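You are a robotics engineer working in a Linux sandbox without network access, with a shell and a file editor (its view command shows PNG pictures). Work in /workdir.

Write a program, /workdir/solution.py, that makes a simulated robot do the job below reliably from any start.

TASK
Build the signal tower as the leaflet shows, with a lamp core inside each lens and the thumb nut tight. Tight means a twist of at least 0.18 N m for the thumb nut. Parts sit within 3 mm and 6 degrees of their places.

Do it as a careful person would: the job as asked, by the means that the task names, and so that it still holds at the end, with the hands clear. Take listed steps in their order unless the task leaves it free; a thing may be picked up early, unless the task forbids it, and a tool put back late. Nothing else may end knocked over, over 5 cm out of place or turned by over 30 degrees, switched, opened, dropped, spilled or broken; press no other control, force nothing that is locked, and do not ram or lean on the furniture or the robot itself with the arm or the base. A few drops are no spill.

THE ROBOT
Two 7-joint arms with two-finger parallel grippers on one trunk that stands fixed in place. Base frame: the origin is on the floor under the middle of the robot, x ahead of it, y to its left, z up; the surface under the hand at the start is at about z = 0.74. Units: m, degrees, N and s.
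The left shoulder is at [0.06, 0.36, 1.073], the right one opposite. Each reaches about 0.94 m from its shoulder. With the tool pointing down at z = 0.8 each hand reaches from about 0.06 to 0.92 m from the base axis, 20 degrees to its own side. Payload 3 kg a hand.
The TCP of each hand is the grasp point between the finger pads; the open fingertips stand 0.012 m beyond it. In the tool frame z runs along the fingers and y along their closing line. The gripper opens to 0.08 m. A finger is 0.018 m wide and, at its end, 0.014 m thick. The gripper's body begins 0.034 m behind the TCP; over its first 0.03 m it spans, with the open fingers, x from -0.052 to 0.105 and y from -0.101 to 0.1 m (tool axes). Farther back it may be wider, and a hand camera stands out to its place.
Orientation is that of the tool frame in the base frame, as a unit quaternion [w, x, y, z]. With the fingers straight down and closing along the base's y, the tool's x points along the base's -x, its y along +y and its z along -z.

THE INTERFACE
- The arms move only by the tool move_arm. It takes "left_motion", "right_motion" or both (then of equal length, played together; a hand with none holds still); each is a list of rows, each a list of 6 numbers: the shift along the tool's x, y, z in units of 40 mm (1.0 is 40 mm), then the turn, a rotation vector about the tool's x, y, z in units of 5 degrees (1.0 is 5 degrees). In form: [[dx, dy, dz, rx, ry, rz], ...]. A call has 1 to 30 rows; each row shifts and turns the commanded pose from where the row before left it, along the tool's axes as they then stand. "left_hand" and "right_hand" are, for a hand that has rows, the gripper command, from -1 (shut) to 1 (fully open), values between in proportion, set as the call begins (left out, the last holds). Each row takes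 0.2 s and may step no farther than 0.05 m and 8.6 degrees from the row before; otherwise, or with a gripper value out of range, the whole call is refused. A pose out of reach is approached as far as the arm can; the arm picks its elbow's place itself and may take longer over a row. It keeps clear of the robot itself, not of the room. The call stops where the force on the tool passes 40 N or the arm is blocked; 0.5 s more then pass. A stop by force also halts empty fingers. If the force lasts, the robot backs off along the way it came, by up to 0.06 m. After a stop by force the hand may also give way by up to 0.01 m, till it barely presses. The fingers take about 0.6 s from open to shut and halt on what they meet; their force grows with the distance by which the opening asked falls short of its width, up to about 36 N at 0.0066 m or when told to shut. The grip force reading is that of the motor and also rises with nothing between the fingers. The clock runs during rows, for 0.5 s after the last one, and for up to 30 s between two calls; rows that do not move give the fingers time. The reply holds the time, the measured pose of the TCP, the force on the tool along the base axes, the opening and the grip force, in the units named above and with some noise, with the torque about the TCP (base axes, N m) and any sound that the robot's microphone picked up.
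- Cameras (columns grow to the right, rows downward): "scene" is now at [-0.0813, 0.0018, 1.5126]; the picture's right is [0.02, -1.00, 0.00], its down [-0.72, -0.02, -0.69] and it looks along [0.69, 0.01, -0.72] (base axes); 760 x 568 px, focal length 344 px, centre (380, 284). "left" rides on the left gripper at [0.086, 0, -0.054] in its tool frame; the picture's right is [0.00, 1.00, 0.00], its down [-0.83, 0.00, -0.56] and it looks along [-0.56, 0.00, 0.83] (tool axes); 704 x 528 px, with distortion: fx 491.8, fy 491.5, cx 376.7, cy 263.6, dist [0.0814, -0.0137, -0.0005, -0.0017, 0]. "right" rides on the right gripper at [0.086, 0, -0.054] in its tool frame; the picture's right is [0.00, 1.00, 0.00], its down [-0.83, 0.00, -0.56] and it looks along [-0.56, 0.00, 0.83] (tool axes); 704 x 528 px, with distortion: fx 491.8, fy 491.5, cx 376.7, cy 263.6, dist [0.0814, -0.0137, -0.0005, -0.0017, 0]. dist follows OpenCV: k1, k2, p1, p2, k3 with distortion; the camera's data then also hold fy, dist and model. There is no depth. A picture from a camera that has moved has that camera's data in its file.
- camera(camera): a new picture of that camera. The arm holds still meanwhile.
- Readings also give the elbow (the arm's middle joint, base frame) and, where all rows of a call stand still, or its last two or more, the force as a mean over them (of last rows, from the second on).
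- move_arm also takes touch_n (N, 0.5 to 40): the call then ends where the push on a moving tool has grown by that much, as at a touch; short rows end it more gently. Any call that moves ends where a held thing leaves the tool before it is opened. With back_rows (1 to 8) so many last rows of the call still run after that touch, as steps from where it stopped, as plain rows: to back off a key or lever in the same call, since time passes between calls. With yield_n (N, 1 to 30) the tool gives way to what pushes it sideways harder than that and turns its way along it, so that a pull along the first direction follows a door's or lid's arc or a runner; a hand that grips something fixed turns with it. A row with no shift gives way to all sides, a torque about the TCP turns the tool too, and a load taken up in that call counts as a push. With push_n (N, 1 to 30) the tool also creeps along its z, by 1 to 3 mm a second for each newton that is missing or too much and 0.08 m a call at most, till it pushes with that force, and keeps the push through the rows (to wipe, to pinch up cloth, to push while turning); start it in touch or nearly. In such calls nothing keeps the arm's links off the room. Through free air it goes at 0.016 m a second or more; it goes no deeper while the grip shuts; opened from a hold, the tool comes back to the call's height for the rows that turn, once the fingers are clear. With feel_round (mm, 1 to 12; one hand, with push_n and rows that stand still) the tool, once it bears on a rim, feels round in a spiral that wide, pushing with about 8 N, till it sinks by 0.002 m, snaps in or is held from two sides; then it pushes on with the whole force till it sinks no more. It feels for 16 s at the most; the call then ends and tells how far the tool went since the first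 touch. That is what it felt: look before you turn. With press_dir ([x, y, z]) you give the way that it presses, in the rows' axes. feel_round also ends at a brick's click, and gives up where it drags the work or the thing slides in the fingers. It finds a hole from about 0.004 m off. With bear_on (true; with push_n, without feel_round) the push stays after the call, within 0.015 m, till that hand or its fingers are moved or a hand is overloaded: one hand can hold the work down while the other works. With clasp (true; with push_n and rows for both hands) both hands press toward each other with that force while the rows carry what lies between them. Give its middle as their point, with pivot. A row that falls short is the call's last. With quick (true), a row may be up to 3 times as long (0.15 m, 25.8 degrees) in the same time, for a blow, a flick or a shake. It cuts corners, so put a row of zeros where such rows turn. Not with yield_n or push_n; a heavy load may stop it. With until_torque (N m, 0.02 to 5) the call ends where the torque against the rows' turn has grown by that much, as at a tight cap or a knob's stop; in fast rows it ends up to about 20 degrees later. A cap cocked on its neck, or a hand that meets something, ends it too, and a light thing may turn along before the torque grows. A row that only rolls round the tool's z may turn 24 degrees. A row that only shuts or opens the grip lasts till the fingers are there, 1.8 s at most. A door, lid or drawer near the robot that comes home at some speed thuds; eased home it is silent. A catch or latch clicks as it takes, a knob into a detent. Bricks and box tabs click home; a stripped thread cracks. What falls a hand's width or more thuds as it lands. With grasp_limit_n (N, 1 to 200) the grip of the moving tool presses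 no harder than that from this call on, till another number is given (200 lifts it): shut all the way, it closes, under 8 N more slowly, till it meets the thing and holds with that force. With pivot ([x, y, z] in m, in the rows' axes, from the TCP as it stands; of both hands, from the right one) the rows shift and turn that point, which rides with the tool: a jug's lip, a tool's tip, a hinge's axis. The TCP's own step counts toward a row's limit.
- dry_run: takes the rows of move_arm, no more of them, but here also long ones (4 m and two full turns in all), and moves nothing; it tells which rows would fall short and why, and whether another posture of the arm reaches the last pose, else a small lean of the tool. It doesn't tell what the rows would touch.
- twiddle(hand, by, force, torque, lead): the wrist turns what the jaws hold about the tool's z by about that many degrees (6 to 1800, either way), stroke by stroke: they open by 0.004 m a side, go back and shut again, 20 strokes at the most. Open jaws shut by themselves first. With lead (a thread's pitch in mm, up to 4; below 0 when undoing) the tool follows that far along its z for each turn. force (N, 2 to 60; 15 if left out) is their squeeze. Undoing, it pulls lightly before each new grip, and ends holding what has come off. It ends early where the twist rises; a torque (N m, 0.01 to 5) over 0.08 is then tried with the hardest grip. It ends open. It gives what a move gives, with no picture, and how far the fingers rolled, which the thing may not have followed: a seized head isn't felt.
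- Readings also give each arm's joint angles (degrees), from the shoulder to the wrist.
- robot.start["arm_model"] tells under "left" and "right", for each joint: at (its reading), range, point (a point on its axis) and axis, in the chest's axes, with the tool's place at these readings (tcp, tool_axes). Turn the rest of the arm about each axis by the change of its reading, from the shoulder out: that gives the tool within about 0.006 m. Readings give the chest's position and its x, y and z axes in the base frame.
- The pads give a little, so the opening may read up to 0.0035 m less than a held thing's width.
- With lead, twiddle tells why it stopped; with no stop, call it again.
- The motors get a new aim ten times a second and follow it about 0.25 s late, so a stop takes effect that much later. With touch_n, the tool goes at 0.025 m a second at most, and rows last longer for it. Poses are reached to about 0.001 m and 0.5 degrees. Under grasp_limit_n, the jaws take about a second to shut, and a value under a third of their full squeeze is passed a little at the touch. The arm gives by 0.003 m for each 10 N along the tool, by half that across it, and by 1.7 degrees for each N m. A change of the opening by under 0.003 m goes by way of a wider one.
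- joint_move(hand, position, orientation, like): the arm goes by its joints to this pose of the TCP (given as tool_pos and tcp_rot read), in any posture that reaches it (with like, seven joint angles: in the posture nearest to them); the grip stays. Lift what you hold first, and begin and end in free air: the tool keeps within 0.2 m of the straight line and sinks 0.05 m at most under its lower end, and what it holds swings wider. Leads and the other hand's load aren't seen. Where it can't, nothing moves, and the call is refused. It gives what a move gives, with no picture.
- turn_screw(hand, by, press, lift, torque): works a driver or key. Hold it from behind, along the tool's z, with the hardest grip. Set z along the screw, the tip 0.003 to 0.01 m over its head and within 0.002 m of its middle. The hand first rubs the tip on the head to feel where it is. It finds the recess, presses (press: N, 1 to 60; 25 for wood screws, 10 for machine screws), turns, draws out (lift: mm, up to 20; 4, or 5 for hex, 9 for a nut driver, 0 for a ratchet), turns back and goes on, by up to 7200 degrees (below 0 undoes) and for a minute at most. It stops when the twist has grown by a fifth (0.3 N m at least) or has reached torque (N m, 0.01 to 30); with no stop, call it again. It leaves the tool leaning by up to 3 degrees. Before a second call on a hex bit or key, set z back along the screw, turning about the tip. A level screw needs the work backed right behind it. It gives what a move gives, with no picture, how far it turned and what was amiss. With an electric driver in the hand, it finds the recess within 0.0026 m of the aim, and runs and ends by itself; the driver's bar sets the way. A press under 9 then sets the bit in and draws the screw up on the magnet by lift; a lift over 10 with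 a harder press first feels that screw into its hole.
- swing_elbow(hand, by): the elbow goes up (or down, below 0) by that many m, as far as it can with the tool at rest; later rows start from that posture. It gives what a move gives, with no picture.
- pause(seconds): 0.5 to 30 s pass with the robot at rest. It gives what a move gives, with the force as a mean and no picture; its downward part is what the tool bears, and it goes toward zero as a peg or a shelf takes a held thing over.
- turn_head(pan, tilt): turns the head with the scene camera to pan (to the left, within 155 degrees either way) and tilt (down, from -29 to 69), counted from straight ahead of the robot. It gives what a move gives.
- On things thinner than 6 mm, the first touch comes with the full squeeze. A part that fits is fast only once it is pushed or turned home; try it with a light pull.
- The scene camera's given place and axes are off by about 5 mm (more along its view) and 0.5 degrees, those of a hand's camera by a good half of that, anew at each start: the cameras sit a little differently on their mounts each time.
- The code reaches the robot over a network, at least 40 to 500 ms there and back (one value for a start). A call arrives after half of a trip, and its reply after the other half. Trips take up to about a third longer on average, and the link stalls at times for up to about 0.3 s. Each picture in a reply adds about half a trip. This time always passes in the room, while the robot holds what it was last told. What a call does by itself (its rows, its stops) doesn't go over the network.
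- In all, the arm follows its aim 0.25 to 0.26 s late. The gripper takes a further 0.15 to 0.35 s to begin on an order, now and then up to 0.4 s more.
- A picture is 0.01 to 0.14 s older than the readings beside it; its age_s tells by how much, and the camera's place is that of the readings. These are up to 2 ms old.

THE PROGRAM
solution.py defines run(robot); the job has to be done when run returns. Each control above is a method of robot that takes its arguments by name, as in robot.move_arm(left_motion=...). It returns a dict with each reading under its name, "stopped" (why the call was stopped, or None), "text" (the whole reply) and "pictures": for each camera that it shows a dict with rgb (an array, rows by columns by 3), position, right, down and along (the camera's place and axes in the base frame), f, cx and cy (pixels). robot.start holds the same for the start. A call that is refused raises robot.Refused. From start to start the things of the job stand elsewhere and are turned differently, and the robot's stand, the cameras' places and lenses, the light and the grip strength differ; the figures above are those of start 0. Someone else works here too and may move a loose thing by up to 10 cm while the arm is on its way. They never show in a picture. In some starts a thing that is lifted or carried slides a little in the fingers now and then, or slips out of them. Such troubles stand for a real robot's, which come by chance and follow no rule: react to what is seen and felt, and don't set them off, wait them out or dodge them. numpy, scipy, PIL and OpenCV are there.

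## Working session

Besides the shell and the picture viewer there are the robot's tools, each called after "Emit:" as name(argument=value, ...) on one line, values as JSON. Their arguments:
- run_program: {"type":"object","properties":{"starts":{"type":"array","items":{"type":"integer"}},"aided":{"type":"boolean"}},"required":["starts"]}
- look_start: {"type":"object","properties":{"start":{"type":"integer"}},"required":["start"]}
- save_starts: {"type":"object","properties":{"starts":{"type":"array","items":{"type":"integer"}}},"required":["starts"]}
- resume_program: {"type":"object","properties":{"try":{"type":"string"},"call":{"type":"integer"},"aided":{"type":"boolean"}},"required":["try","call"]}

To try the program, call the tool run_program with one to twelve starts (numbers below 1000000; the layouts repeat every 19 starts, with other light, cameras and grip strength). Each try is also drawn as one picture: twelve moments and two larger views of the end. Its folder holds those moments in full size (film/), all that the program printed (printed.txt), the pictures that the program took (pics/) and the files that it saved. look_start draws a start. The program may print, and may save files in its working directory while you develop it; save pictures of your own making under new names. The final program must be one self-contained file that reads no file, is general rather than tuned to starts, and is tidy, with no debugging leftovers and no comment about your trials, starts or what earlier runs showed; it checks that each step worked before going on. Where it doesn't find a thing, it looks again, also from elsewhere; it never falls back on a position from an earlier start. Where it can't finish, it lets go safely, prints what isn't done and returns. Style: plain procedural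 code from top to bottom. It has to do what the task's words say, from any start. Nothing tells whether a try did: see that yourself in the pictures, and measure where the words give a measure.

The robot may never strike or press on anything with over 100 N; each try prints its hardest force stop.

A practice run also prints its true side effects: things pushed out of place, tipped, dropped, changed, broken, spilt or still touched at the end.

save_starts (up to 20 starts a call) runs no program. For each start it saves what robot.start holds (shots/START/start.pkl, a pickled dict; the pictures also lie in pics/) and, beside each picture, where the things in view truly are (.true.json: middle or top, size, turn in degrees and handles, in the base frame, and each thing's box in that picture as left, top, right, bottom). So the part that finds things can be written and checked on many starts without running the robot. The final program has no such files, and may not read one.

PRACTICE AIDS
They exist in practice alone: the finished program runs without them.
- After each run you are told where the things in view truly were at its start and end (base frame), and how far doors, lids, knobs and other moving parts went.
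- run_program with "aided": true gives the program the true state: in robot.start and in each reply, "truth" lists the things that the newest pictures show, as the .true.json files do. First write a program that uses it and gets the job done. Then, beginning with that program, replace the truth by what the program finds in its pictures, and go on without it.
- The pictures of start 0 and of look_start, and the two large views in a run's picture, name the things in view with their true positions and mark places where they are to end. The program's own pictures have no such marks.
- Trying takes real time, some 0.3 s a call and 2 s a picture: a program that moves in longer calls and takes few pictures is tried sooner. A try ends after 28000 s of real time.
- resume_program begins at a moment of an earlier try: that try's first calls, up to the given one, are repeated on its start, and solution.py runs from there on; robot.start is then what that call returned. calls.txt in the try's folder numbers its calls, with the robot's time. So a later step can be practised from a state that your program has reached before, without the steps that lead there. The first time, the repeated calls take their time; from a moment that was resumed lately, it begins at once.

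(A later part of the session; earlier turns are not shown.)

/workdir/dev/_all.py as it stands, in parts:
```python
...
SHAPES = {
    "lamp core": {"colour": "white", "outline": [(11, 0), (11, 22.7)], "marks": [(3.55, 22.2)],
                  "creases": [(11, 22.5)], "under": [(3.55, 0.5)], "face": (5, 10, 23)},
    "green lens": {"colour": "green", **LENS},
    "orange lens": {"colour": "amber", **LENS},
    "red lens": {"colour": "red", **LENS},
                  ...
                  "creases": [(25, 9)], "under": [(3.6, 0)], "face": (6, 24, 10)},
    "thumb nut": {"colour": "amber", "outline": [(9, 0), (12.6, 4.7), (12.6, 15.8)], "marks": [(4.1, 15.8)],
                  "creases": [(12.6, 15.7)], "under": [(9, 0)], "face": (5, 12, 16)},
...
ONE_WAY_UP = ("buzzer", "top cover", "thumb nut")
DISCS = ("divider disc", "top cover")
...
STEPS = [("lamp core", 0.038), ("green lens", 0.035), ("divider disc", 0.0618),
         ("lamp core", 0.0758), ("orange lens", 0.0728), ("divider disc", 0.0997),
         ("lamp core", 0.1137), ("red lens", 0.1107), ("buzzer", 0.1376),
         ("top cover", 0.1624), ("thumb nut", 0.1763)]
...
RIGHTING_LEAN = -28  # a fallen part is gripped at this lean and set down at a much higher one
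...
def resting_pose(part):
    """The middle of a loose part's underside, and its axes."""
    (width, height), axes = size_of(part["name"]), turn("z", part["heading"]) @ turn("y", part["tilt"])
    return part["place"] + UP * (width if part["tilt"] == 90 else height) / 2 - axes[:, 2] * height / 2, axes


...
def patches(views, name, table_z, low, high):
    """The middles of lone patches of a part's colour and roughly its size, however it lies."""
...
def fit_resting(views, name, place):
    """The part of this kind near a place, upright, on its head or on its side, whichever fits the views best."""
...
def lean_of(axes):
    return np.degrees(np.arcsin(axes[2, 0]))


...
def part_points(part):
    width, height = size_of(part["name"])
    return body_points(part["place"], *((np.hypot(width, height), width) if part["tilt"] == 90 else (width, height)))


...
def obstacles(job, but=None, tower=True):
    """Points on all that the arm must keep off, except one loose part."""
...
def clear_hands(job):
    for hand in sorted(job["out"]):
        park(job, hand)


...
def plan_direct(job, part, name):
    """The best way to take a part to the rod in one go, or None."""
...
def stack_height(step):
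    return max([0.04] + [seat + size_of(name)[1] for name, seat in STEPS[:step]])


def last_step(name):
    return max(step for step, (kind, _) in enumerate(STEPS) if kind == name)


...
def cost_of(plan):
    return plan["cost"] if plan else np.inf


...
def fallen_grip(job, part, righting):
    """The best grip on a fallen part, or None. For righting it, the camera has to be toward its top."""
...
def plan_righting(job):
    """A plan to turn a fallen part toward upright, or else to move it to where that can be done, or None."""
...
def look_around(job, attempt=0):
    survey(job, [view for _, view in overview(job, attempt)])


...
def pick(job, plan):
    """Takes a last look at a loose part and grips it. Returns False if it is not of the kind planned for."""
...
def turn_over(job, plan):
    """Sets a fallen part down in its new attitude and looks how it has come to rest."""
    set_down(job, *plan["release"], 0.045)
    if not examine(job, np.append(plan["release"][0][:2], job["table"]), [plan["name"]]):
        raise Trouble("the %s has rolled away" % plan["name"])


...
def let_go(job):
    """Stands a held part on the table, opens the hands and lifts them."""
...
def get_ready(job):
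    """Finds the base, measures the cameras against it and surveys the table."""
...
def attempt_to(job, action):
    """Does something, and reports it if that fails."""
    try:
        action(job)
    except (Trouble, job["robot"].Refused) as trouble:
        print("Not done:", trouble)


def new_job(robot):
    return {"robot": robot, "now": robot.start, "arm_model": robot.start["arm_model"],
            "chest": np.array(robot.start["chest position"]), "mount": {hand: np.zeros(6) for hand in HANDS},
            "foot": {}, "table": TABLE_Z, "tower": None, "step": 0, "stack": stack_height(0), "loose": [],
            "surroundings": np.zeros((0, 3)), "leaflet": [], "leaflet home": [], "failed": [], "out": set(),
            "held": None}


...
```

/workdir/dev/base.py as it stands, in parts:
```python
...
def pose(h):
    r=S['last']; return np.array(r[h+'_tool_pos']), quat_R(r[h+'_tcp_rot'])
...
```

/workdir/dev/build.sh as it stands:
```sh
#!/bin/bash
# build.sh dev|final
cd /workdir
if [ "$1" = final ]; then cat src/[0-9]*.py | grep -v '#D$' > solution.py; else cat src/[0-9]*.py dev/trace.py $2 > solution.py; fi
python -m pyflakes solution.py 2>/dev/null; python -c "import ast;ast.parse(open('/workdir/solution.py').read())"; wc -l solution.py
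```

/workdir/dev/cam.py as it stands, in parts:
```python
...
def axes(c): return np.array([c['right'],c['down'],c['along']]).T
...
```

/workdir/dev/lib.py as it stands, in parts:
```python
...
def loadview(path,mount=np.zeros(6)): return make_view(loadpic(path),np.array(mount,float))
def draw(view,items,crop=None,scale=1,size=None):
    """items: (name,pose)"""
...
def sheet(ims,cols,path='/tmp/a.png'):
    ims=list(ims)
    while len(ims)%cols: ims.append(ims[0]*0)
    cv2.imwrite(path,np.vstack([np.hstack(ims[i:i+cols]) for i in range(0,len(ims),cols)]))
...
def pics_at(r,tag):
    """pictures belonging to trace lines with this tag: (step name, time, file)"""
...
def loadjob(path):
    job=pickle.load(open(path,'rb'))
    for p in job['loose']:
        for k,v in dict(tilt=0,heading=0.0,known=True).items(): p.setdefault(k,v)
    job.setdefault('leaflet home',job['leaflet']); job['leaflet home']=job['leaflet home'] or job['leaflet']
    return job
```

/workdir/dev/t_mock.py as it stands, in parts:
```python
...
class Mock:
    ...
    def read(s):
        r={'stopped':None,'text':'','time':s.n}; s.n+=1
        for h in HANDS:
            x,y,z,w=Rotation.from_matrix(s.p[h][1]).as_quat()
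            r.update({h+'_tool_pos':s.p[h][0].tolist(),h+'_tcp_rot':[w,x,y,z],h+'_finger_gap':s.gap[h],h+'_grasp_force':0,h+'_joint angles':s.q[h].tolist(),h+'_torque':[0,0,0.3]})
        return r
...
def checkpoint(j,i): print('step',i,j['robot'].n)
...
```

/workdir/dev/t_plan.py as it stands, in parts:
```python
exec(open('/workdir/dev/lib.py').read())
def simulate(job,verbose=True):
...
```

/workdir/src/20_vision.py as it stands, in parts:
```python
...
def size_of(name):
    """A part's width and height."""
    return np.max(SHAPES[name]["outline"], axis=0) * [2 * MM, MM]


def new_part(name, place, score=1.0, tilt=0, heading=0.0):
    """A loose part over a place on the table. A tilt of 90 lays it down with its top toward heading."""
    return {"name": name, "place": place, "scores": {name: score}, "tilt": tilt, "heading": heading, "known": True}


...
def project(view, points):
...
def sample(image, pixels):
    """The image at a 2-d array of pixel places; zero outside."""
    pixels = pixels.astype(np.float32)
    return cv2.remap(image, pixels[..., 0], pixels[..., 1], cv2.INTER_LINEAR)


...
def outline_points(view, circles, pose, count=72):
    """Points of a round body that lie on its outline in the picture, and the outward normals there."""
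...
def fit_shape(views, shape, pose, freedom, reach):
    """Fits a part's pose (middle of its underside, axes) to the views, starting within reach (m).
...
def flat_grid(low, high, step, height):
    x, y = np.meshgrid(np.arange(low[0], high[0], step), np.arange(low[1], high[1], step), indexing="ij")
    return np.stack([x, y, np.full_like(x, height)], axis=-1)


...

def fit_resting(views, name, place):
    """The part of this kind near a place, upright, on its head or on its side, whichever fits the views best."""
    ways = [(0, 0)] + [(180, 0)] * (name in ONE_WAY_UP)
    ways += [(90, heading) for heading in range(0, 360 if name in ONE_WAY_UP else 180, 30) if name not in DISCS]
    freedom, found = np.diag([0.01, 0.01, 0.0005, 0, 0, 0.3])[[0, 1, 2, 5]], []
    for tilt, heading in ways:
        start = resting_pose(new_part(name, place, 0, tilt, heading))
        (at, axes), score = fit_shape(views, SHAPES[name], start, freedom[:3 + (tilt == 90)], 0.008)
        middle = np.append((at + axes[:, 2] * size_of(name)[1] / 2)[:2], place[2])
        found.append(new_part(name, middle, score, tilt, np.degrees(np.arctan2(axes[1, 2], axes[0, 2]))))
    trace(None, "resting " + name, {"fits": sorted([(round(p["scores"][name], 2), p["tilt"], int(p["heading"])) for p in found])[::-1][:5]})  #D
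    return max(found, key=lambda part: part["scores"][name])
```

```bash
cd /workdir && cat > dev/t_lying.py <<'EOF'
exec(open('/workdir/dev/lib.py').read())
def trace(j,w,d): print('   ',w,d)
job=loadjob('runs/016_start23/job10.pkl')
P=pics_at('016_start23','LAST LOOK')[-4:]
print(P)
views=[loadview(f,job['mount']['left']) for _,_,f in P]
ims=[]
for pair in ([0,1],[1,2],[2,3],[0,3]):
    vs=[views[i] for i in pair]
    place=np.array([0.571,0.092,job['table']])
    t=time.time()
    m=patches(vs,'thumb nut',job['table'],place[:2]-0.11,place[:2]+0.11); print(m)
    part=fit_resting(vs,'thumb nut',m[0]); print(part,time.time()-t)
    ims+=[draw(v,[('thumb nut',resting_pose(part))],0.03,size=250) for v in vs]
sheet(ims,4)
EOF
python3 dev/t_lying.py
```

```text
[('thumb nut', 513.7, 'runs/016_start23/pics/279_left.png'), ('thumb nut', 557.5, 'runs/016_start23/pics/306_left.png'), ('thumb nut', 583.4, 'runs/016_start23/pics/321_left.png'), ('thumb nut', 607.5, 'runs/016_start23/pics/336_left.png')]
[array([0.573 , 0.088 , 0.7401])]
    resting thumb nut {'fits': [(0.43, 90, -175), (0.42, 90, 52), (0.39, 180, 0), (0.38, 90, 141), (0.38, 90, -151)]}
{'name': 'thumb nut', 'place': array([0.5711, 0.0935, 0.7401]), 'scores': {'thumb nut': 0.4275077160493827}, 'tilt': 90, 'heading': np.float64(-175.1377143359727), 'known': True} 5.033950090408325
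[array([0.571 , 0.088 , 0.7401])]
    resting thumb nut {'fits': [(0.45, 90, 18), (0.42, 90, -164), (0.4, 90, -77), (0.38, 90, 69), (0.34, 90, 149)]}
{'name': 'thumb nut', 'place': array([0.5676, 0.093 , 0.7401]), 'scores': {'thumb nut': 0.44621913580246914}, 'tilt': 90, 'heading': np.float64(18.74958110955023), 'known': True} 4.877246856689453
[array([0.577 , 0.092 , 0.7401])]
    resting thumb nut {'fits': [(0.83, 90, 113), (0.81, 90, 113), (0.54, 90, -66), (0.53, 90, -66), (0.41, 90, -76)]}
{'name': 'thumb nut', 'place': array([0.5704, 0.0918, 0.7401]), 'scores': {'thumb nut': 0.8322916666666667}, 'tilt': 90, 'heading': np.float64(113.2037601528454), 'known': True} 6.389021396636963
[array([0.577 , 0.092 , 0.7401])]
    resting thumb nut {'fits': [(0.86, 90, 113), (0.84, 90, 113), (0.51, 90, -66), (0.5, 90, -66), (0.39, 90, -72)]}
{'name': 'thumb nut', 'place': array([0.5704, 0.0918, 0.7401]), 'scores': {'thumb nut': 0.8621527777777778}, 'tilt': 90, 'heading': np.float64(113.0935745583854), 'known': True} 1.7836534976959229
```

View /tmp/a.png

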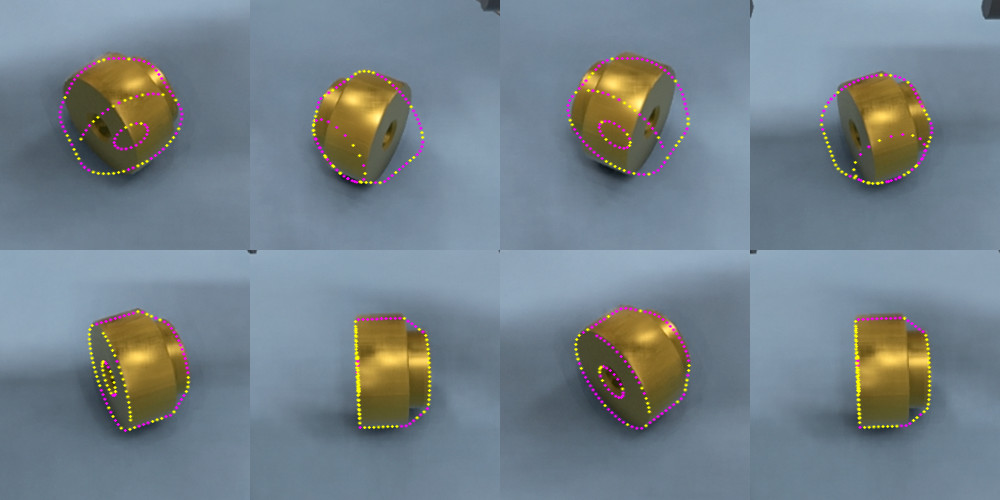

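```bash
cd /workdir && cat > dev/t_lying2.py <<'EOF'
exec(open('/workdir/dev/lib.py').read())
def trace(j,w,d): print('   ',w,d)
job=loadjob('runs/016_start23/job10.pkl')
P=pics_at('016_start23','LAST LOOK')[-4:]
views=[loadview(f,job['mount']['left']) for _,_,f in P]
ims=[]
for v in views:
    vs=[v]
    place=np.array([0.571,0.092,job['table']])
    m=patches(vs,'thumb nut',job['table'],place[:2]-0.11,place[:2]+0.11); print(m)
    part=fit_resting(vs,'thumb nut',m[0]); print(part)
    ims+=[draw(v,[('thumb nut',resting_pose(part))],0.03,size=250) for v in vs]
sheet(ims,4)
EOF
python3 dev/t_lying2.py
```

```text
[array([0.577 , 0.09  , 0.7401])]
    resting thumb nut {'fits': [(0.94, 90, 113), (0.86, 90, 114), (0.59, 90, -69), (0.57, 90, -69), (0.55, 90, 5)]}
{'name': 'thumb nut', 'place': array([0.5711, 0.0916, 0.7401]), 'scores': {'thumb nut': 0.9354166666666667}, 'tilt': 90, 'heading': np.float64(113.03193871202382), 'known': True}
[array([0.567 , 0.086 , 0.7401])]
    resting thumb nut {'fits': [(0.45, 90, -55), (0.44, 90, -51), (0.43, 90, 121), (0.38, 90, 114), (0.38, 90, -37)]}
{'name': 'thumb nut', 'place': array([0.5693, 0.0906, 0.7401]), 'scores': {'thumb nut': 0.4498456790123457}, 'tilt': 90, 'heading': np.float64(-55.108077828353885), 'known': True}
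[array([0.577 , 0.09  , 0.7401])]
    resting thumb nut {'fits': [(0.48, 90, 106), (0.44, 90, 82), (0.41, 90, -76), (0.41, 0, 0), (0.4, 90, -81)]}
{'name': 'thumb nut', 'place': array([0.5717, 0.0909, 0.7401]), 'scores': {'thumb nut': 0.47916666666666663}, 'tilt': 90, 'heading': np.float64(106.29944102127534), 'known': True}
[array([0.577 , 0.094 , 0.7401])]
    resting thumb nut {'fits': [(0.8, 90, 113), (0.8, 90, 113), (0.6, 90, -66), (0.58, 90, -66), (0.4, 180, 0)]}
{'name': 'thumb nut', 'place': array([0.5711, 0.0922, 0.7401]), 'scores': {'thumb nut': 0.8013888888888888}, 'tilt': 90, 'heading': np.float64(113.58995756966274), 'known': True}
```

View /tmp/a.png

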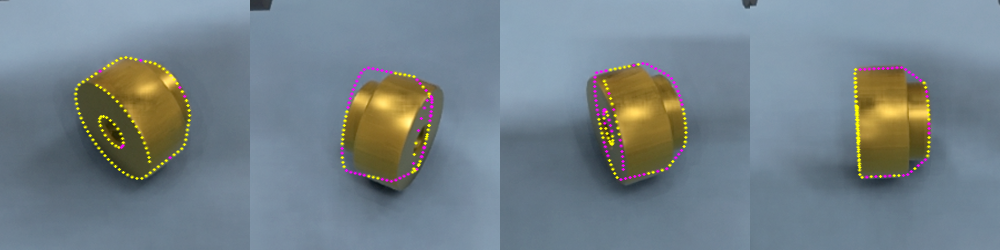

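```bash
cd /workdir && python3 - <<'EOF'
s=open('src/20_vision.py').read()
i=s.index('def fit_resting(')
s=s[:i]+'''def best_silhouette(views, part):
    """Shifts a resting part to where its outline best divides it from the table; returns the merit and the pose."""
    (at, axes), merit = resting_pose(part), 0.0
    shifts = flat_grid((-0.012, -0.012), (0.012, 0.012), 0.0012, 0).reshape(-1, 1, 3)
    for view in views:
        points, normals = outline_points(view, SHAPES[part["name"]]["outline"], (at, axes), 36)
        pixels, table = project(view, at + points @ axes.T + shifts), view["masks"]["table"]
        merit += sum(np.sign(step) * sample(table, pixels + step * normals) for step in (-6, -3, 3, 6)).mean(axis=1)
    return merit.max(), (at + shifts[merit.argmax(), 0], axes)


def fit_resting(views, name, place):
    """The part of this kind near a place, upright, on its head or on its side, whichever fits the views best."""
    headings = () if name in DISCS else range(0, 360 if name in ONE_WAY_UP else 180, 12)
    standing = [best_silhouette(views, new_part(name, place, 0, tilt)) for tilt in (0, 180)[:1 + (name in ONE_WAY_UP)]]
    lying = [best_silhouette(views, new_part(name, place, 0, 90, heading)) for heading in headings]
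    freedom, found = np.diag([0.004, 0.004, 0.0005, 0, 0, 0.15])[[0, 1, 2, 5]], []
    for _, start in standing + sorted(lying, key=lambda item: -item[0])[:6]:
        tilt = 90 * (1 - round(start[1][2, 2]))
        (at, axes), score = fit_shape(views, SHAPES[name], start, freedom[:3 + (tilt == 90)], 0.003)
        middle = np.append((at + axes[:, 2] * size_of(name)[1] / 2)[:2], place[2])
        found.append(new_part(name, middle, score, tilt, np.degrees(np.arctan2(axes[1, 2], axes[0, 2]))))
    trace(None, "resting " + name, {"fits": sorted([(round(p["scores"][name], 2), p["tilt"], int(p["heading"])) for p in found])[::-1][:5]})  #D
    return max(found, key=lambda part: part["scores"][name])
'''
open('src/20_vision.py','w').write(s)
EOF
python3 dev/t_lying2.py; python3 dev/t_lying.py
```

```text
[array([0.577 , 0.09  , 0.7401])]
    resting thumb nut {'fits': [(0.5, 90, -18), (0.48, 90, 5), (0.45, 180, 0), (0.44, 90, -31), (0.43, 90, -178)]}
{'name': 'thumb nut', 'place': array([0.5686, 0.0941, 0.7401]), 'scores': {'thumb nut': 0.4961419753086419}, 'tilt': 90, 'heading': np.float64(-18.397784213225368), 'known': True}
[array([0.567 , 0.086 , 0.7401])]
    resting thumb nut {'fits': [(0.91, 90, 113), (0.91, 90, 113), (0.9, 90, 113), (0.61, 90, -64), (0.41, 90, 86)]}
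{'name': 'thumb nut', 'place': array([0.5694, 0.0911, 0.7401]), 'scores': {'thumb nut': 0.9097222222222222}, 'tilt': 90, 'heading': np.float64(113.4241499219277), 'known': True}
[array([0.577 , 0.09  , 0.7401])]
    resting thumb nut {'fits': [(0.88, 90, 113), (0.61, 90, 7), (0.5, 0, 0), (0.45, 90, -13), (0.45, 90, -165)]}
{'name': 'thumb nut', 'place': array([0.5711, 0.0918, 0.7401]), 'scores': {'thumb nut': 0.8791666666666668}, 'tilt': 90, 'heading': np.float64(113.18475403006538), 'known': True}
[array([0.577 , 0.094 , 0.7401])]
    resting thumb nut {'fits': [(0.8, 90, 113), (0.78, 90, 113), (0.78, 90, 113), (0.61, 90, -66), (0.57, 90, -76)]}
{'name': 'thumb nut', 'place': array([0.5713, 0.0923, 0.7401]), 'scores': {'thumb nut': 0.8013888888888888}, 'tilt': 90, 'heading': np.float64(113.71321811551343), 'known': True}
[('thumb nut', 513.7, 'runs/016_start23/pics/279_left.png'), ('thumb nut', 557.5, 'runs/016_start23/pics/306_left.png'), ('thumb nut', 583.4, 'runs/016_start23/pics/321_left.png'), ('thumb nut', 607.5, 'runs/016_start23/pics/336_left.png')]
[array([0.573 , 0.088 , 0.7401])]
    resting thumb nut {'fits': [(0.8, 90, 113), (0.8, 90, 113), (0.45, 90, 127), (0.41, 90, -176), (0.41, 0, 0)]}
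{'name': 'thumb nut', 'place': array([0.5702, 0.0918, 0.7401]), 'scores': {'thumb nut': 0.8006944444444444}, 'tilt': 90, 'heading': np.float64(113.30362601317557), 'known': True} 1.1613976955413818
[array([0.571 , 0.088 , 0.7401])]
    resting thumb nut {'fits': [(0.81, 90, 113), (0.81, 90, 113), (0.42, 90, 43), (0.39, 90, 72), (0.37, 90, 60)]}
{'name': 'thumb nut', 'place': array([0.5701, 0.0918, 0.7401]), 'scores': {'thumb nut': 0.8149305555555555}, 'tilt': 90, 'heading': np.float64(113.40579409293633), 'known': True} 1.3972265720367432
[array([0.577 , 0.092 , 0.7401])]
    resting thumb nut {'fits': [(0.82, 90, 113), (0.82, 90, 113), (0.81, 90, 113), (0.56, 90, -66), (0.43, 0, 0)]}
{'name': 'thumb nut', 'place': array([0.5704, 0.0918, 0.7401]), 'scores': {'thumb nut': 0.825}, 'tilt': 90, 'heading': np.float64(113.26257716183942), 'known': True} 1.1097116470336914
[array([0.577 , 0.092 , 0.7401])]
    resting thumb nut {'fits': [(0.86, 90, 113), (0.84, 90, 113), (0.52, 90, -66), (0.43, 0, 0), (0.34, 180, 0)]}
{'name': 'thumb nut', 'place': array([0.5705, 0.0919, 0.7401]), 'scores': {'thumb nut': 0.8621527777777778}, 'tilt': 90, 'heading': np.float64(113.10769108400686), 'known': True} 1.136293888092041
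```

```bash
cd /workdir && python3 - <<'EOF'
s=open('src/20_vision.py').read()
i=s.index('def best_silhouette(')
s=s[:i]+'''def best_silhouette(views, part):
    """The pose near a resting part's own at which its outline best divides it from the table."""
    (at, axes), merit = resting_pose(part), 0.0
    shifts = flat_grid((-0.012, -0.012), (0.012, 0.012), 0.0012, 0).reshape(-1, 1, 3)
    for view in views:
        points, normals = outline_points(view, SHAPES[part["name"]]["outline"], (at, axes), 36)
        pixels, table = project(view, at + points @ axes.T + shifts), view["masks"]["table"]
        merit += sum(np.sign(step) * sample(table, pixels + step * normals) for step in (-6, -3, 3, 6)).mean(axis=1)
    return at + shifts[merit.argmax(), 0], axes


def fit_resting(views, name, place):
    """The part of this kind near a place, upright, on its head or on its side, whichever fits the views best."""
    ways = [(0, 0)] + [(180, 0)] * (name in ONE_WAY_UP)
    ways += [(90, heading) for heading in range(0, 360 if name in ONE_WAY_UP else 180, 12) if name not in DISCS]
    freedom, found = np.diag([0.004, 0.004, 0.0005, 0, 0, 0.15])[[0, 1, 2, 5]], []
    for tilt, heading in ways:
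        start = best_silhouette(views, new_part(name, place, 0, tilt, heading))
        (at, axes), score = fit_shape(views, SHAPES[name], start, freedom[:3 + (tilt == 90)], 0.003)
        middle = np.append((at + axes[:, 2] * size_of(name)[1] / 2)[:2], place[2])
        found.append(new_part(name, middle, score, tilt, np.degrees(np.arctan2(axes[1, 2], axes[0, 2]))))
    trace(None, "resting " + name, {"fits": sorted([(round(p["scores"][name], 2), p["tilt"], int(p["heading"])) for p in found])[::-1][:5]})  #D
    return max(found, key=lambda part: part["scores"][name])
'''
open('src/20_vision.py','w').write(s)
EOF
python3 dev/t_lying2.py | grep fits
cat > dev/t_right.py <<'EOF'
exec(open('/workdir/dev/lib.py').read())
rng=np.random.default_rng(int(sys.argv[1]))
for lay in sys.argv[2:]:
    job=loadjob(f'/tmp/job_{lay}.pkl'); job['out']=set()
    for name,tilt in [('lamp core',90),('green lens',90),('buzzer',90),('buzzer',180),('thumb nut',90),('thumb nut',180),('top cover',180)]:
        step=[i for i,(n,_) in enumerate(STEPS) if n==name][0]
        j={**job,'step':step,'stack':stack_height(step),'loose':[p for p in job['loose'] if last_step(p['name'])>step]}
        cloud=obstacles(j)
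        while True:
            spot=job['spots'][rng.integers(len(job['spots']))]
            if np.linalg.norm(spot-job['tower'])<0.25 and np.linalg.norm((cloud-spot)[:,:2],axis=1).min()>0.035: break
        part=new_part(name,spot,1,tilt,rng.uniform(0,360)); j['loose']=j['loose']+[part]
        out=[]; t=time.time()
        for k in range(5):
            plan=plan_righting(j)
            if plan is None: out.append('NONE'); break
            pl,ax=plan['release']; ln=lean_of(ax); hd=np.degrees(np.arctan2(ax[1,0],ax[0,0]))
            right=plan['lean']==RIGHTING_LEAN
            out.append('%s c=%d h%d->%d l%d->%d'%(plan['hand'][0],plan['cost'],plan['heading']%360,hd%360,plan['lean'],ln))
            new=new_part(name,np.append(pl[:2],job['table']),1,(0 if name in DISCS else part['tilt']-90) if right else part['tilt'],hd if right else hd-plan['angle'])
            j['loose']=[p for p in j['loose'] if p is not part]+[new]; part=new
            if not part['tilt']: out.append('direct %.0f'%cost_of(plan_direct(j,part,name))); break
        print(lay,name,tilt,((spot-job['tower'])[:2]*1000).round(),' | '.join(out),'%.1fs'%(time.time()-t),flush=True)
EOF
(python3 dev/t_right.py 1 0 4 12 > /tmp/r1.txt &  python3 dev/t_right.py 2 1 8 11 > /tmp/r2.txt; wait); cat /tmp/r1.txt /tmp/r2.txt
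```

```text
    resting thumb nut {'fits': [(0.94, 90, 113), (0.94, 90, 113), (0.92, 90, 112), (0.87, 90, 114), (0.59, 90, -69)]}
    resting thumb nut {'fits': [(0.91, 90, 113), (0.91, 90, 113), (0.9, 90, 113), (0.61, 90, -64), (0.61, 90, -64)]}
    resting thumb nut {'fits': [(0.9, 90, 113), (0.88, 90, 113), (0.63, 90, 118), (0.62, 90, -67), (0.61, 90, 7)]}
    resting thumb nut {'fits': [(0.83, 90, 113), (0.8, 90, 113), (0.78, 90, 113), (0.78, 90, 113), (0.61, 90, -66)]}
0 lamp core 90 [ -22. -108.] r c=127 h162->90 l30->29 | r c=69 h270->210 l-28->50 | direct 45 1.8s
0 green lens 90 [-142.   88.] r c=57 h161->210 l-28->50 | direct 72 1.7s
0 buzzer 90 [-122.  156.] l c=46 h112->29 l-28->50 | direct 56 2.6s
0 buzzer 180 [ -46. -160.] r c=0 h317->0 l-28->50 | l c=6 h0->29 l-28->50 | direct 56 3.2s
0 thumb nut 90 [ -94. -152.] l c=70 h197->29 l-28->50 | direct 56 1.2s
0 thumb nut 180 [ -50. -164.] r c=0 h309->0 l-28->50 | l c=6 h0->29 l-28->50 | direct 56 2.0s
0 top cover 180 [ 74. 196.] l c=29 h113->29 l-28->77 | direct 57 1.6s
4 lamp core 90 [62. 92.] NONE 0.1s
4 green lens 90 [ 70. 128.] NONE 0.1s
4 buzzer 90 [-110.  196.] l c=0 h48->29 l-28->50 | direct 64 1.7s
4 buzzer 180 [-30. 208.] l c=0 h73->29 l-28->50 | l c=0 h29->29 l-28->50 | direct 64 2.2s
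4 thumb nut 90 [-22. -96.] r c=4 h94->0 l45->45 | l c=9 h0->29 l-28->50 | direct 77 0.6s
4 thumb nut 180 [-142.  -20.] r c=46 h260->0 l-28->50 | l c=9 h0->29 l-28->50 | direct 77 1.2s
4 top cover 180 [   2. -132.] r c=0 h293->0 l-28->77 | direct 64 1.8s
12 lamp core 90 [-58. -60.] l c=176 h185->0 l-28->50 | direct 44 0.5s
12 green lens 90 [-38.  72.] l c=41 h99->0 l-28->50 | direct 64 0.5s
12 buzzer 90 [ 94. 184.] l c=0 h194->0 l0->0 | l c=74 h180->0 l-28->50 | direct 70 2.3s
12 buzzer 180 [82. 20.] NONE 0.5s
12 thumb nut 90 [ 50. -76.] NONE 0.0s
12 thumb nut 180 [ 74. 168.] r c=26 h153->59 l-28->50 | l c=41 h59->0 l-28->50 | direct 93 1.2s
12 top cover 180 [ 70. 160.] r c=25 h143->59 l-28->77 | direct 72 2.4s
1 lamp core 90 [-86.  44.] l c=33 h107->0 l0->0 | r c=97 h180->59 l-28->50 | direct 43 1.1s
1 green lens 90 [ 10. 116.] l c=171 h82->300 l-28->50 | direct 88 1.0s
1 buzzer 90 [   2. -152.] r c=42 h236->0 l-28->50 | direct 52 1.3s
1 buzzer 180 [-82.  36.] r c=16 h162->0 l-28->50 | r c=0 h0->0 l-28->50 | direct 52 2.1s
1 thumb nut 90 [-86.   0.] r c=25 h155->0 l-28->50 | direct 53 1.3s
1 thumb nut 180 [-114.   28.] r c=27 h160->0 l-28->50 | r c=0 h0->0 l-28->50 | direct 53 1.8s
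1 top cover 180 [-98.  88.] l c=2 h68->0 l-28->77 | direct 53 1.4s
8 lamp core 90 [82. -8.] NONE 0.1s
8 green lens 90 [ 10. 188.] l c=58 h140->270 l-28->50 | direct 57 0.8s
8 buzzer 90 [ 58. 180.] l c=22 h114->0 l-28->50 | direct 58 1.5s
8 buzzer 180 [ 90. 192.] l c=19 h109->0 l-28->50 | l c=0 h0->0 l-28->50 | direct 58 1.9s
8 thumb nut 90 [  10. -108.] l c=5 h38->0 l45->45 | l c=0 h0->0 l-28->50 | direct 71 1.0s
8 thumb nut 180 [38. 84.] l c=47 h97->0 l-28->50 | l c=0 h0->0 l-28->50 | direct 71 1.4s
8 top cover 180 [ -94. -164.] l c=0 h38->0 l-28->77 | direct 59 2.2s
11 lamp core 90 [-98. 164.] l c=62 h141->0 l-28->50 | direct 60 1.2s
11 green lens 90 [-130.   32.] NONE 0.1s
11 buzzer 90 [-126.  128.] l c=45 h122->0 l-28->50 | direct 56 0.9s
11 buzzer 180 [ 46. -96.] r c=32 h257->0 l-28->50 | l c=0 h0->0 l-28->50 | direct 56 1.1s
11 thumb nut 90 [-22. 172.] l c=0 h36->0 l-28->50 | direct 67 0.9s
11 thumb nut 180 [-138.  -76.] r c=0 h312->0 l-28->50 | l c=0 h0->0 l-28->50 | direct 67 1.4s
11 top cover 180 [  -6. -108.] r c=1 h283->0 l-28->77 | direct 56 1.0s
```

```bash
cd /workdir && cat > dev/x_topple.py <<'EOF'


def topple(job, name, times):
    global last_look
    real_look = last_look
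    part = max((p for p in job["loose"] if p["name"] == name), key=lambda p: -cost_of(fallen_grip(job, {**p, "tilt": 180}, True) if 0 else None) if 0 else -p["place"][0])
    done = 0
    for _ in range(4):
        fake = {**part, "tilt": 90 if part["tilt"] else 180, "heading": part["heading"] + 180}
        job["loose"] = [fake if p is part else p for p in job["loose"]]
        plan = plan_righting(job)
        if plan is None:
            job["loose"] = [part if p is fake else p for p in job["loose"]]
            print("no topple plan", name)
            return
        last_look = lambda job, hand, _, name, part=part: real_look(job, hand, part, name)
        try:
            pick(job, plan)
        finally:
            last_look = real_look
        turn_over(job, plan)
        part = job["loose"][-1]
        done += plan["lean"] == RIGHTING_LEAN
        if done == times:
            break
    print("TOPPLED", part)
    job["loose"] = job["loose"][:-1]
    job["surroundings"] = np.concatenate([job["surroundings"], part_points(part)])


def run(robot):
    job = new_job(robot)
    get_ready(job)
    key = int(round(job["tower"][1] / 0.025)) + 100 * (job["tower"][0] > 0.72)
    todo = {3: [("lamp core", 1), ("thumb nut", 1)], -1: [("green lens", 1), ("top cover", 1)], 5: [("buzzer", 1), ("thumb nut", 2)],
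            7: [("buzzer", 2), ("orange lens", 1)], 105: [("red lens", 1), ("lamp core", 1)]}[key]
    for name, times in todo:
        attempt_to(job, lambda job: topple(job, name, times))
        let_go(job)
    print("===== toppled")
    checkpoint(job, 0)
    look_around(job)
    for _ in range(8):
        plan = plan_righting(job)
        if plan:
            trace(job, "plan right", {**plan, "at": plan["part"]["place"], "pose": 0, "release": lean_of(plan["release"][1])})
            try:
                pick(job, plan)
                turn_over(job, plan)
            except Trouble as trouble:
                print("Trouble:", trouble)
                let_go(job)
                look_around(job)
    print([(p["name"], p["tilt"], p["known"]) for p in job["loose"]])
    clear_hands(job)
    print(" " * 2100)
EOF
dev/build.sh dev dev/x_topple.py
```

```text
1783 solution.py
```

Emit:
run_program(starts=[0,2,13,8,1])

```text
start 0: the program ran to its end; ended at 288 s after 103 calls; force stops 0; side effects: none; picture: runs/017_start0/film.png
truly, at the start (base frame, m): lamp core middle [0.744, -0.081, 0.752], turned -97.0 degrees; green lens middle [0.742, -0.179, 0.755], turned -166.0 degrees; divider disc middle [0.516, -0.022, 0.747], turned 69.0 degrees; lamp core middle [0.683, 0.151, 0.752], turned -84.0 degrees; orange lens middle [0.6, 0.247, 0.755], turned 71.0 degrees; divider disc middle [0.608, 0.356, 0.747], turned 28.0 degrees; lamp core middle [0.7, -0.115, 0.752], turned 169.0 degrees; red lens middle [0.563, 0.131, 0.755], turned -158.0 degrees; buzzer middle [0.567, -0.239, 0.752], turned -88.0 degrees; top cover middle [0.742, 0.351, 0.747], turned -153.0 degrees; thumb nut middle [0.749, 0.004, 0.748], turned 0.0 degrees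; black plug middle [0.683, 0.467, 0.747], turned -90.0 degrees; black lead middle [0.571, 0.494, 0.743]; black plug middle [0.683, 0.521, 0.747], turned -90.0 degrees; leaflet middle [0.869, 0.075, 0.883], turned -90.0 degrees
truly, at the end (base frame, m): lamp core middle [0.744, -0.081, 0.752], turned -97.0 degrees; green lens middle [0.742, -0.179, 0.755], turned -166.0 degrees; divider disc middle [0.516, -0.022, 0.747], turned 69.0 degrees; lamp core middle [0.619, -0.047, 0.752], turned 53.0 degrees; orange lens middle [0.6, 0.247, 0.755], turned 71.0 degrees; divider disc middle [0.608, 0.356, 0.747], turned 28.0 degrees; lamp core middle [0.7, -0.115, 0.752], turned 169.0 degrees; red lens middle [0.563, 0.131, 0.755], turned -158.0 degrees; buzzer middle [0.567, -0.239, 0.752], turned -88.0 degrees; top cover middle [0.742, 0.351, 0.747], turned -153.0 degrees; thumb nut middle [0.711, -0.064, 0.748], turned -12.0 degrees; grey t-shirt middle [0.515, -0.542, 0.75]; black lead middle [0.571, 0.494, 0.743]; white lead middle [0.571, 0.602, 0.743]; black plug middle [0.683, 0.521, 0.747], turned -90.0 degrees; black plug middle [0.683, 0.467, 0.747], turned -90.0 degrees
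 cover', 0, True), ('divider disc', 0, True), ('divider disc', 0, True), ('red lens', 0, True), ('buzzer', 0, True), ('lamp core', 0, True), ('lamp core', 0, True), ('orange lens', 0, True), ('green lens', 0, True), ('thumb nut', 0, True), ('lamp core', 0, True)]
   287.4 move r n=22 p=[450.4, -421.2, 1075.5] hd=-180 ln=-0.3 gap=79.9 F=[-0.2, 0.1, 0.1] T=0.03 q=[13, -29, -20, 145, -11, 62, 0]

start 2: the program ran to its end; ended at 344 s after 139 calls; force stops 0; side effects: none; picture: runs/017_start2/film.png
truly, at the start (base frame, m): lamp core middle [0.523, 0.021, 0.752], turned 130.0 degrees; green lens middle [0.735, -0.26, 0.755], turned -19.0 degrees; divider disc middle [0.543, -0.256, 0.747], turned -81.0 degrees; lamp core middle [0.57, -0.19, 0.752], turned -31.0 degrees; orange lens middle [0.601, 0.274, 0.755], turned 5.0 degrees; divider disc middle [0.725, 0.194, 0.747], turned 40.0 degrees; lamp core middle [0.738, 0.028, 0.752], turned 44.0 degrees; red lens middle [0.724, -0.175, 0.755], turned 25.0 degrees; buzzer middle [0.664, 0.09, 0.752], turned 164.0 degrees; top cover middle [0.577, -0.091, 0.747], turned -74.0 degrees; thumb nut middle [0.588, -0.35, 0.748], turned -95.0 degrees
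truly, at the end (base frame, m): 
vider disc', 0, True), ('divider disc', 0, True), ('lamp core', 0, True), ('lamp core', 0, True), ('lamp core', 0, True), ('red lens', 0, True), ('buzzer', 0, True), ('thumb nut', 0, True), ('orange lens', 0, True), ('top cover', 0, True), ('green lens', 0, True)]
   343.7 move l n=22 p=[448.1, 446.0, 1075.8] hd=-180 ln=-0.2 gap=80.0 F=[-0.7, 0.1, 0.1] T=0.01 q=[23, -32, -32, 144, -18, 64, 3]

start 13: the program ran to its end; ended at 568 s after 228 calls; force stops 0; side effects: none; picture: runs/017_start13/film.png
truly, at the start (base frame, m): lamp core middle [0.584, 0.092, 0.752], turned 110.0 degrees; green lens middle [0.512, 0.123, 0.755], turned 82.0 degrees; divider disc middle [0.561, -0.001, 0.747], turned -144.0 degrees; lamp core middle [0.675, 0.277, 0.752], turned 115.0 degrees; orange lens middle [0.517, 0.402, 0.755], turned -74.0 degrees; divider disc middle [0.738, 0.161, 0.747], turned 118.0 degrees; lamp core middle [0.515, 0.198, 0.752], turned 60.0 degrees; red lens middle [0.516, 0.271, 0.755], turned -129.0 degrees; buzzer middle [0.69, -0.023, 0.752], turned -64.0 degrees; top cover middle [0.62, 0.2, 0.747], turned 118.0 degrees; thumb nut middle [0.697, -0.145, 0.748], turned 14.0 degrees; leaflet middle [0.869, 0.108, 0.883], turned -90.0 degrees; black lead middle [0.571, 0.544, 0.743]
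truly, at the end (base frame, m): lamp core middle [0.584, 0.092, 0.752], turned 110.0 degrees; green lens middle [0.512, 0.123, 0.755], turned 82.0 degrees; divider disc middle [0.561, -0.001, 0.747], turned -144.0 degrees; lamp core middle [0.675, 0.277, 0.752], turned 115.0 degrees; orange lens middle [0.517, 0.402, 0.755], turned -74.0 degrees; divider disc middle [0.738, 0.161, 0.747], turned 118.0 degrees; lamp core middle [0.515, 0.198, 0.752], turned 60.0 degrees; red lens middle [0.516, 0.271, 0.755], turned -129.0 degrees; buzzer middle [0.685, -0.014, 0.752], turned -75.0 degrees; top cover middle [0.62, 0.2, 0.747], turned 118.0 degrees; thumb nut middle [0.706, -0.161, 0.748], turned 76.0 degrees; grey t-shirt middle [0.515, -0.492, 0.75]; black lead middle [0.571, 0.544, 0.743]; white lead middle [0.571, 0.652, 0.743]; black plug middle [0.683, 0.517, 0.747], turned -90.0 degrees; black plug middle [0.683, 0.571, 0.747], turned -90.0 degrees
ver', 0, True), ('divider disc', 0, True), ('divider disc', 0, True), ('lamp core', 0, True), ('lamp core', 0, True), ('green lens', 0, True), ('lamp core', 0, True), ('thumb nut', 0, True), ('red lens', 0, True), ('orange lens', 0, True), ('buzzer', 0, True)]
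   568.1 move r n=23 p=[452.2, -400.9, 1082.1] hd=-180 ln=-0.2 gap=80.1 F=[-0.7, 0.2, -0.6] T=-0.01 q=[-65, -45, 50, 143, 35, 74, -36]

start 8: the program ran to its end; ended at 373 s after 139 calls; force stops 0; side effects: none; picture: runs/017_start8/film.png
truly, at the start (base frame, m): lamp core middle [0.493, 0.081, 0.752], turned 43.0 degrees; green lens middle [0.568, 0.144, 0.755], turned -165.0 degrees; divider disc middle [0.64, -0.098, 0.747], turned -108.0 degrees; lamp core middle [0.672, 0.316, 0.752], turned 142.0 degrees; orange lens middle [0.765, 0.494, 0.755], turned -52.0 degrees; divider disc middle [0.58, 0.362, 0.747], turned -64.0 degrees; lamp core middle [0.719, 0.246, 0.752], turned 160.0 degrees; red lens middle [0.648, 0.045, 0.755], turned 57.0 degrees; buzzer middle [0.557, -0.072, 0.752], turned -145.0 degrees; top cover middle [0.596, 0.257, 0.747], turned 44.0 degrees; thumb nut middle [0.678, -0.024, 0.748], turned -34.0 degrees; black lead middle [0.571, 0.594, 0.743]
truly, at the end (base frame, m): 
vider disc', 0, True), ('divider disc', 0, True), ('top cover', 0, True), ('lamp core', 0, True), ('red lens', 0, True), ('thumb nut', 0, True), ('lamp core', 0, True), ('green lens', 0, True), ('lamp core', 0, True), ('buzzer', 0, True), ('orange lens', 0, True)]
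   372.6 move r n=23 p=[448.8, -371.2, 1079.8] hd=180 ln=-0.0 gap=79.9 F=[-0.9, 0.0, -0.5] T=0.01 q=[15, -30, -16, 146, -9, 63, 6]

start 1: the program ran to its end; ended at 349 s after 140 calls; force stops 0; side effects: none; picture: runs/017_start1/film.png
truly, at the start (base frame, m): lamp core middle [0.707, 0.389, 0.752], turned -54.0 degrees; green lens middle [0.832, -0.103, 0.755], turned -32.0 degrees; divider disc middle [0.625, 0.009, 0.747], turned 104.0 degrees; lamp core middle [0.807, 0.384, 0.752], turned -34.0 degrees; orange lens middle [0.616, 0.09, 0.755], turned -23.0 degrees; divider disc middle [0.638, 0.311, 0.747], turned 70.0 degrees; lamp core middle [0.718, 0.048, 0.752], turned -137.0 degrees; red lens middle [0.826, 0.021, 0.755], turned 104.0 degrees; buzzer middle [0.711, -0.05, 0.752], turned 51.0 degrees; top cover middle [0.813, 0.215, 0.747], turned 21.0 degrees; thumb nut middle [0.828, 0.279, 0.748], turned -66.0 degrees
truly, at the end (base frame, m): lamp core middle [0.641, 0.198, 0.752], turned -53.0 degrees; green lens middle [0.832, -0.103, 0.755], turned -32.0 degrees; divider disc middle [0.625, 0.009, 0.747], turned 104.0 degrees; lamp core middle [0.807, 0.384, 0.752], turned -34.0 degrees; orange lens middle [0.616, 0.09, 0.755], turned -23.0 degrees; divider disc middle [0.638, 0.311, 0.747], turned 70.0 degrees; lamp core middle [0.718, 0.048, 0.752], turned -137.0 degrees; red lens middle [0.613, -0.138, 0.755], turned 93.0 degrees; buzzer middle [0.711, -0.05, 0.752], turned 51.0 degrees; top cover middle [0.813, 0.215, 0.747], turned 21.0 degrees; thumb nut middle [0.828, 0.279, 0.748], turned -66.0 degrees; grey t-shirt middle [0.615, -0.492, 0.75]; black lead middle [0.671, 0.544, 0.743]; white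 lead middle [0.671, 0.652, 0.743]
der disc', 0, True), ('divider disc', 0, True), ('lamp core', 0, True), ('orange lens', 0, True), ('lamp core', 0, True), ('thumb nut', 0, True), ('buzzer', 0, True), ('green lens', 0, True), ('lamp core', 0, False), ('red lens', 0, True), ('lamp core', 0, True)]
   348.9 move l n=22 p=[449.0, 522.9, 1078.7] hd=-180 ln=-0.2 gap=80.1 F=[-0.2, 0.0, 0.6] T=0.01 q=[-4, -23, -17, 141, -7, 62, -16]
```

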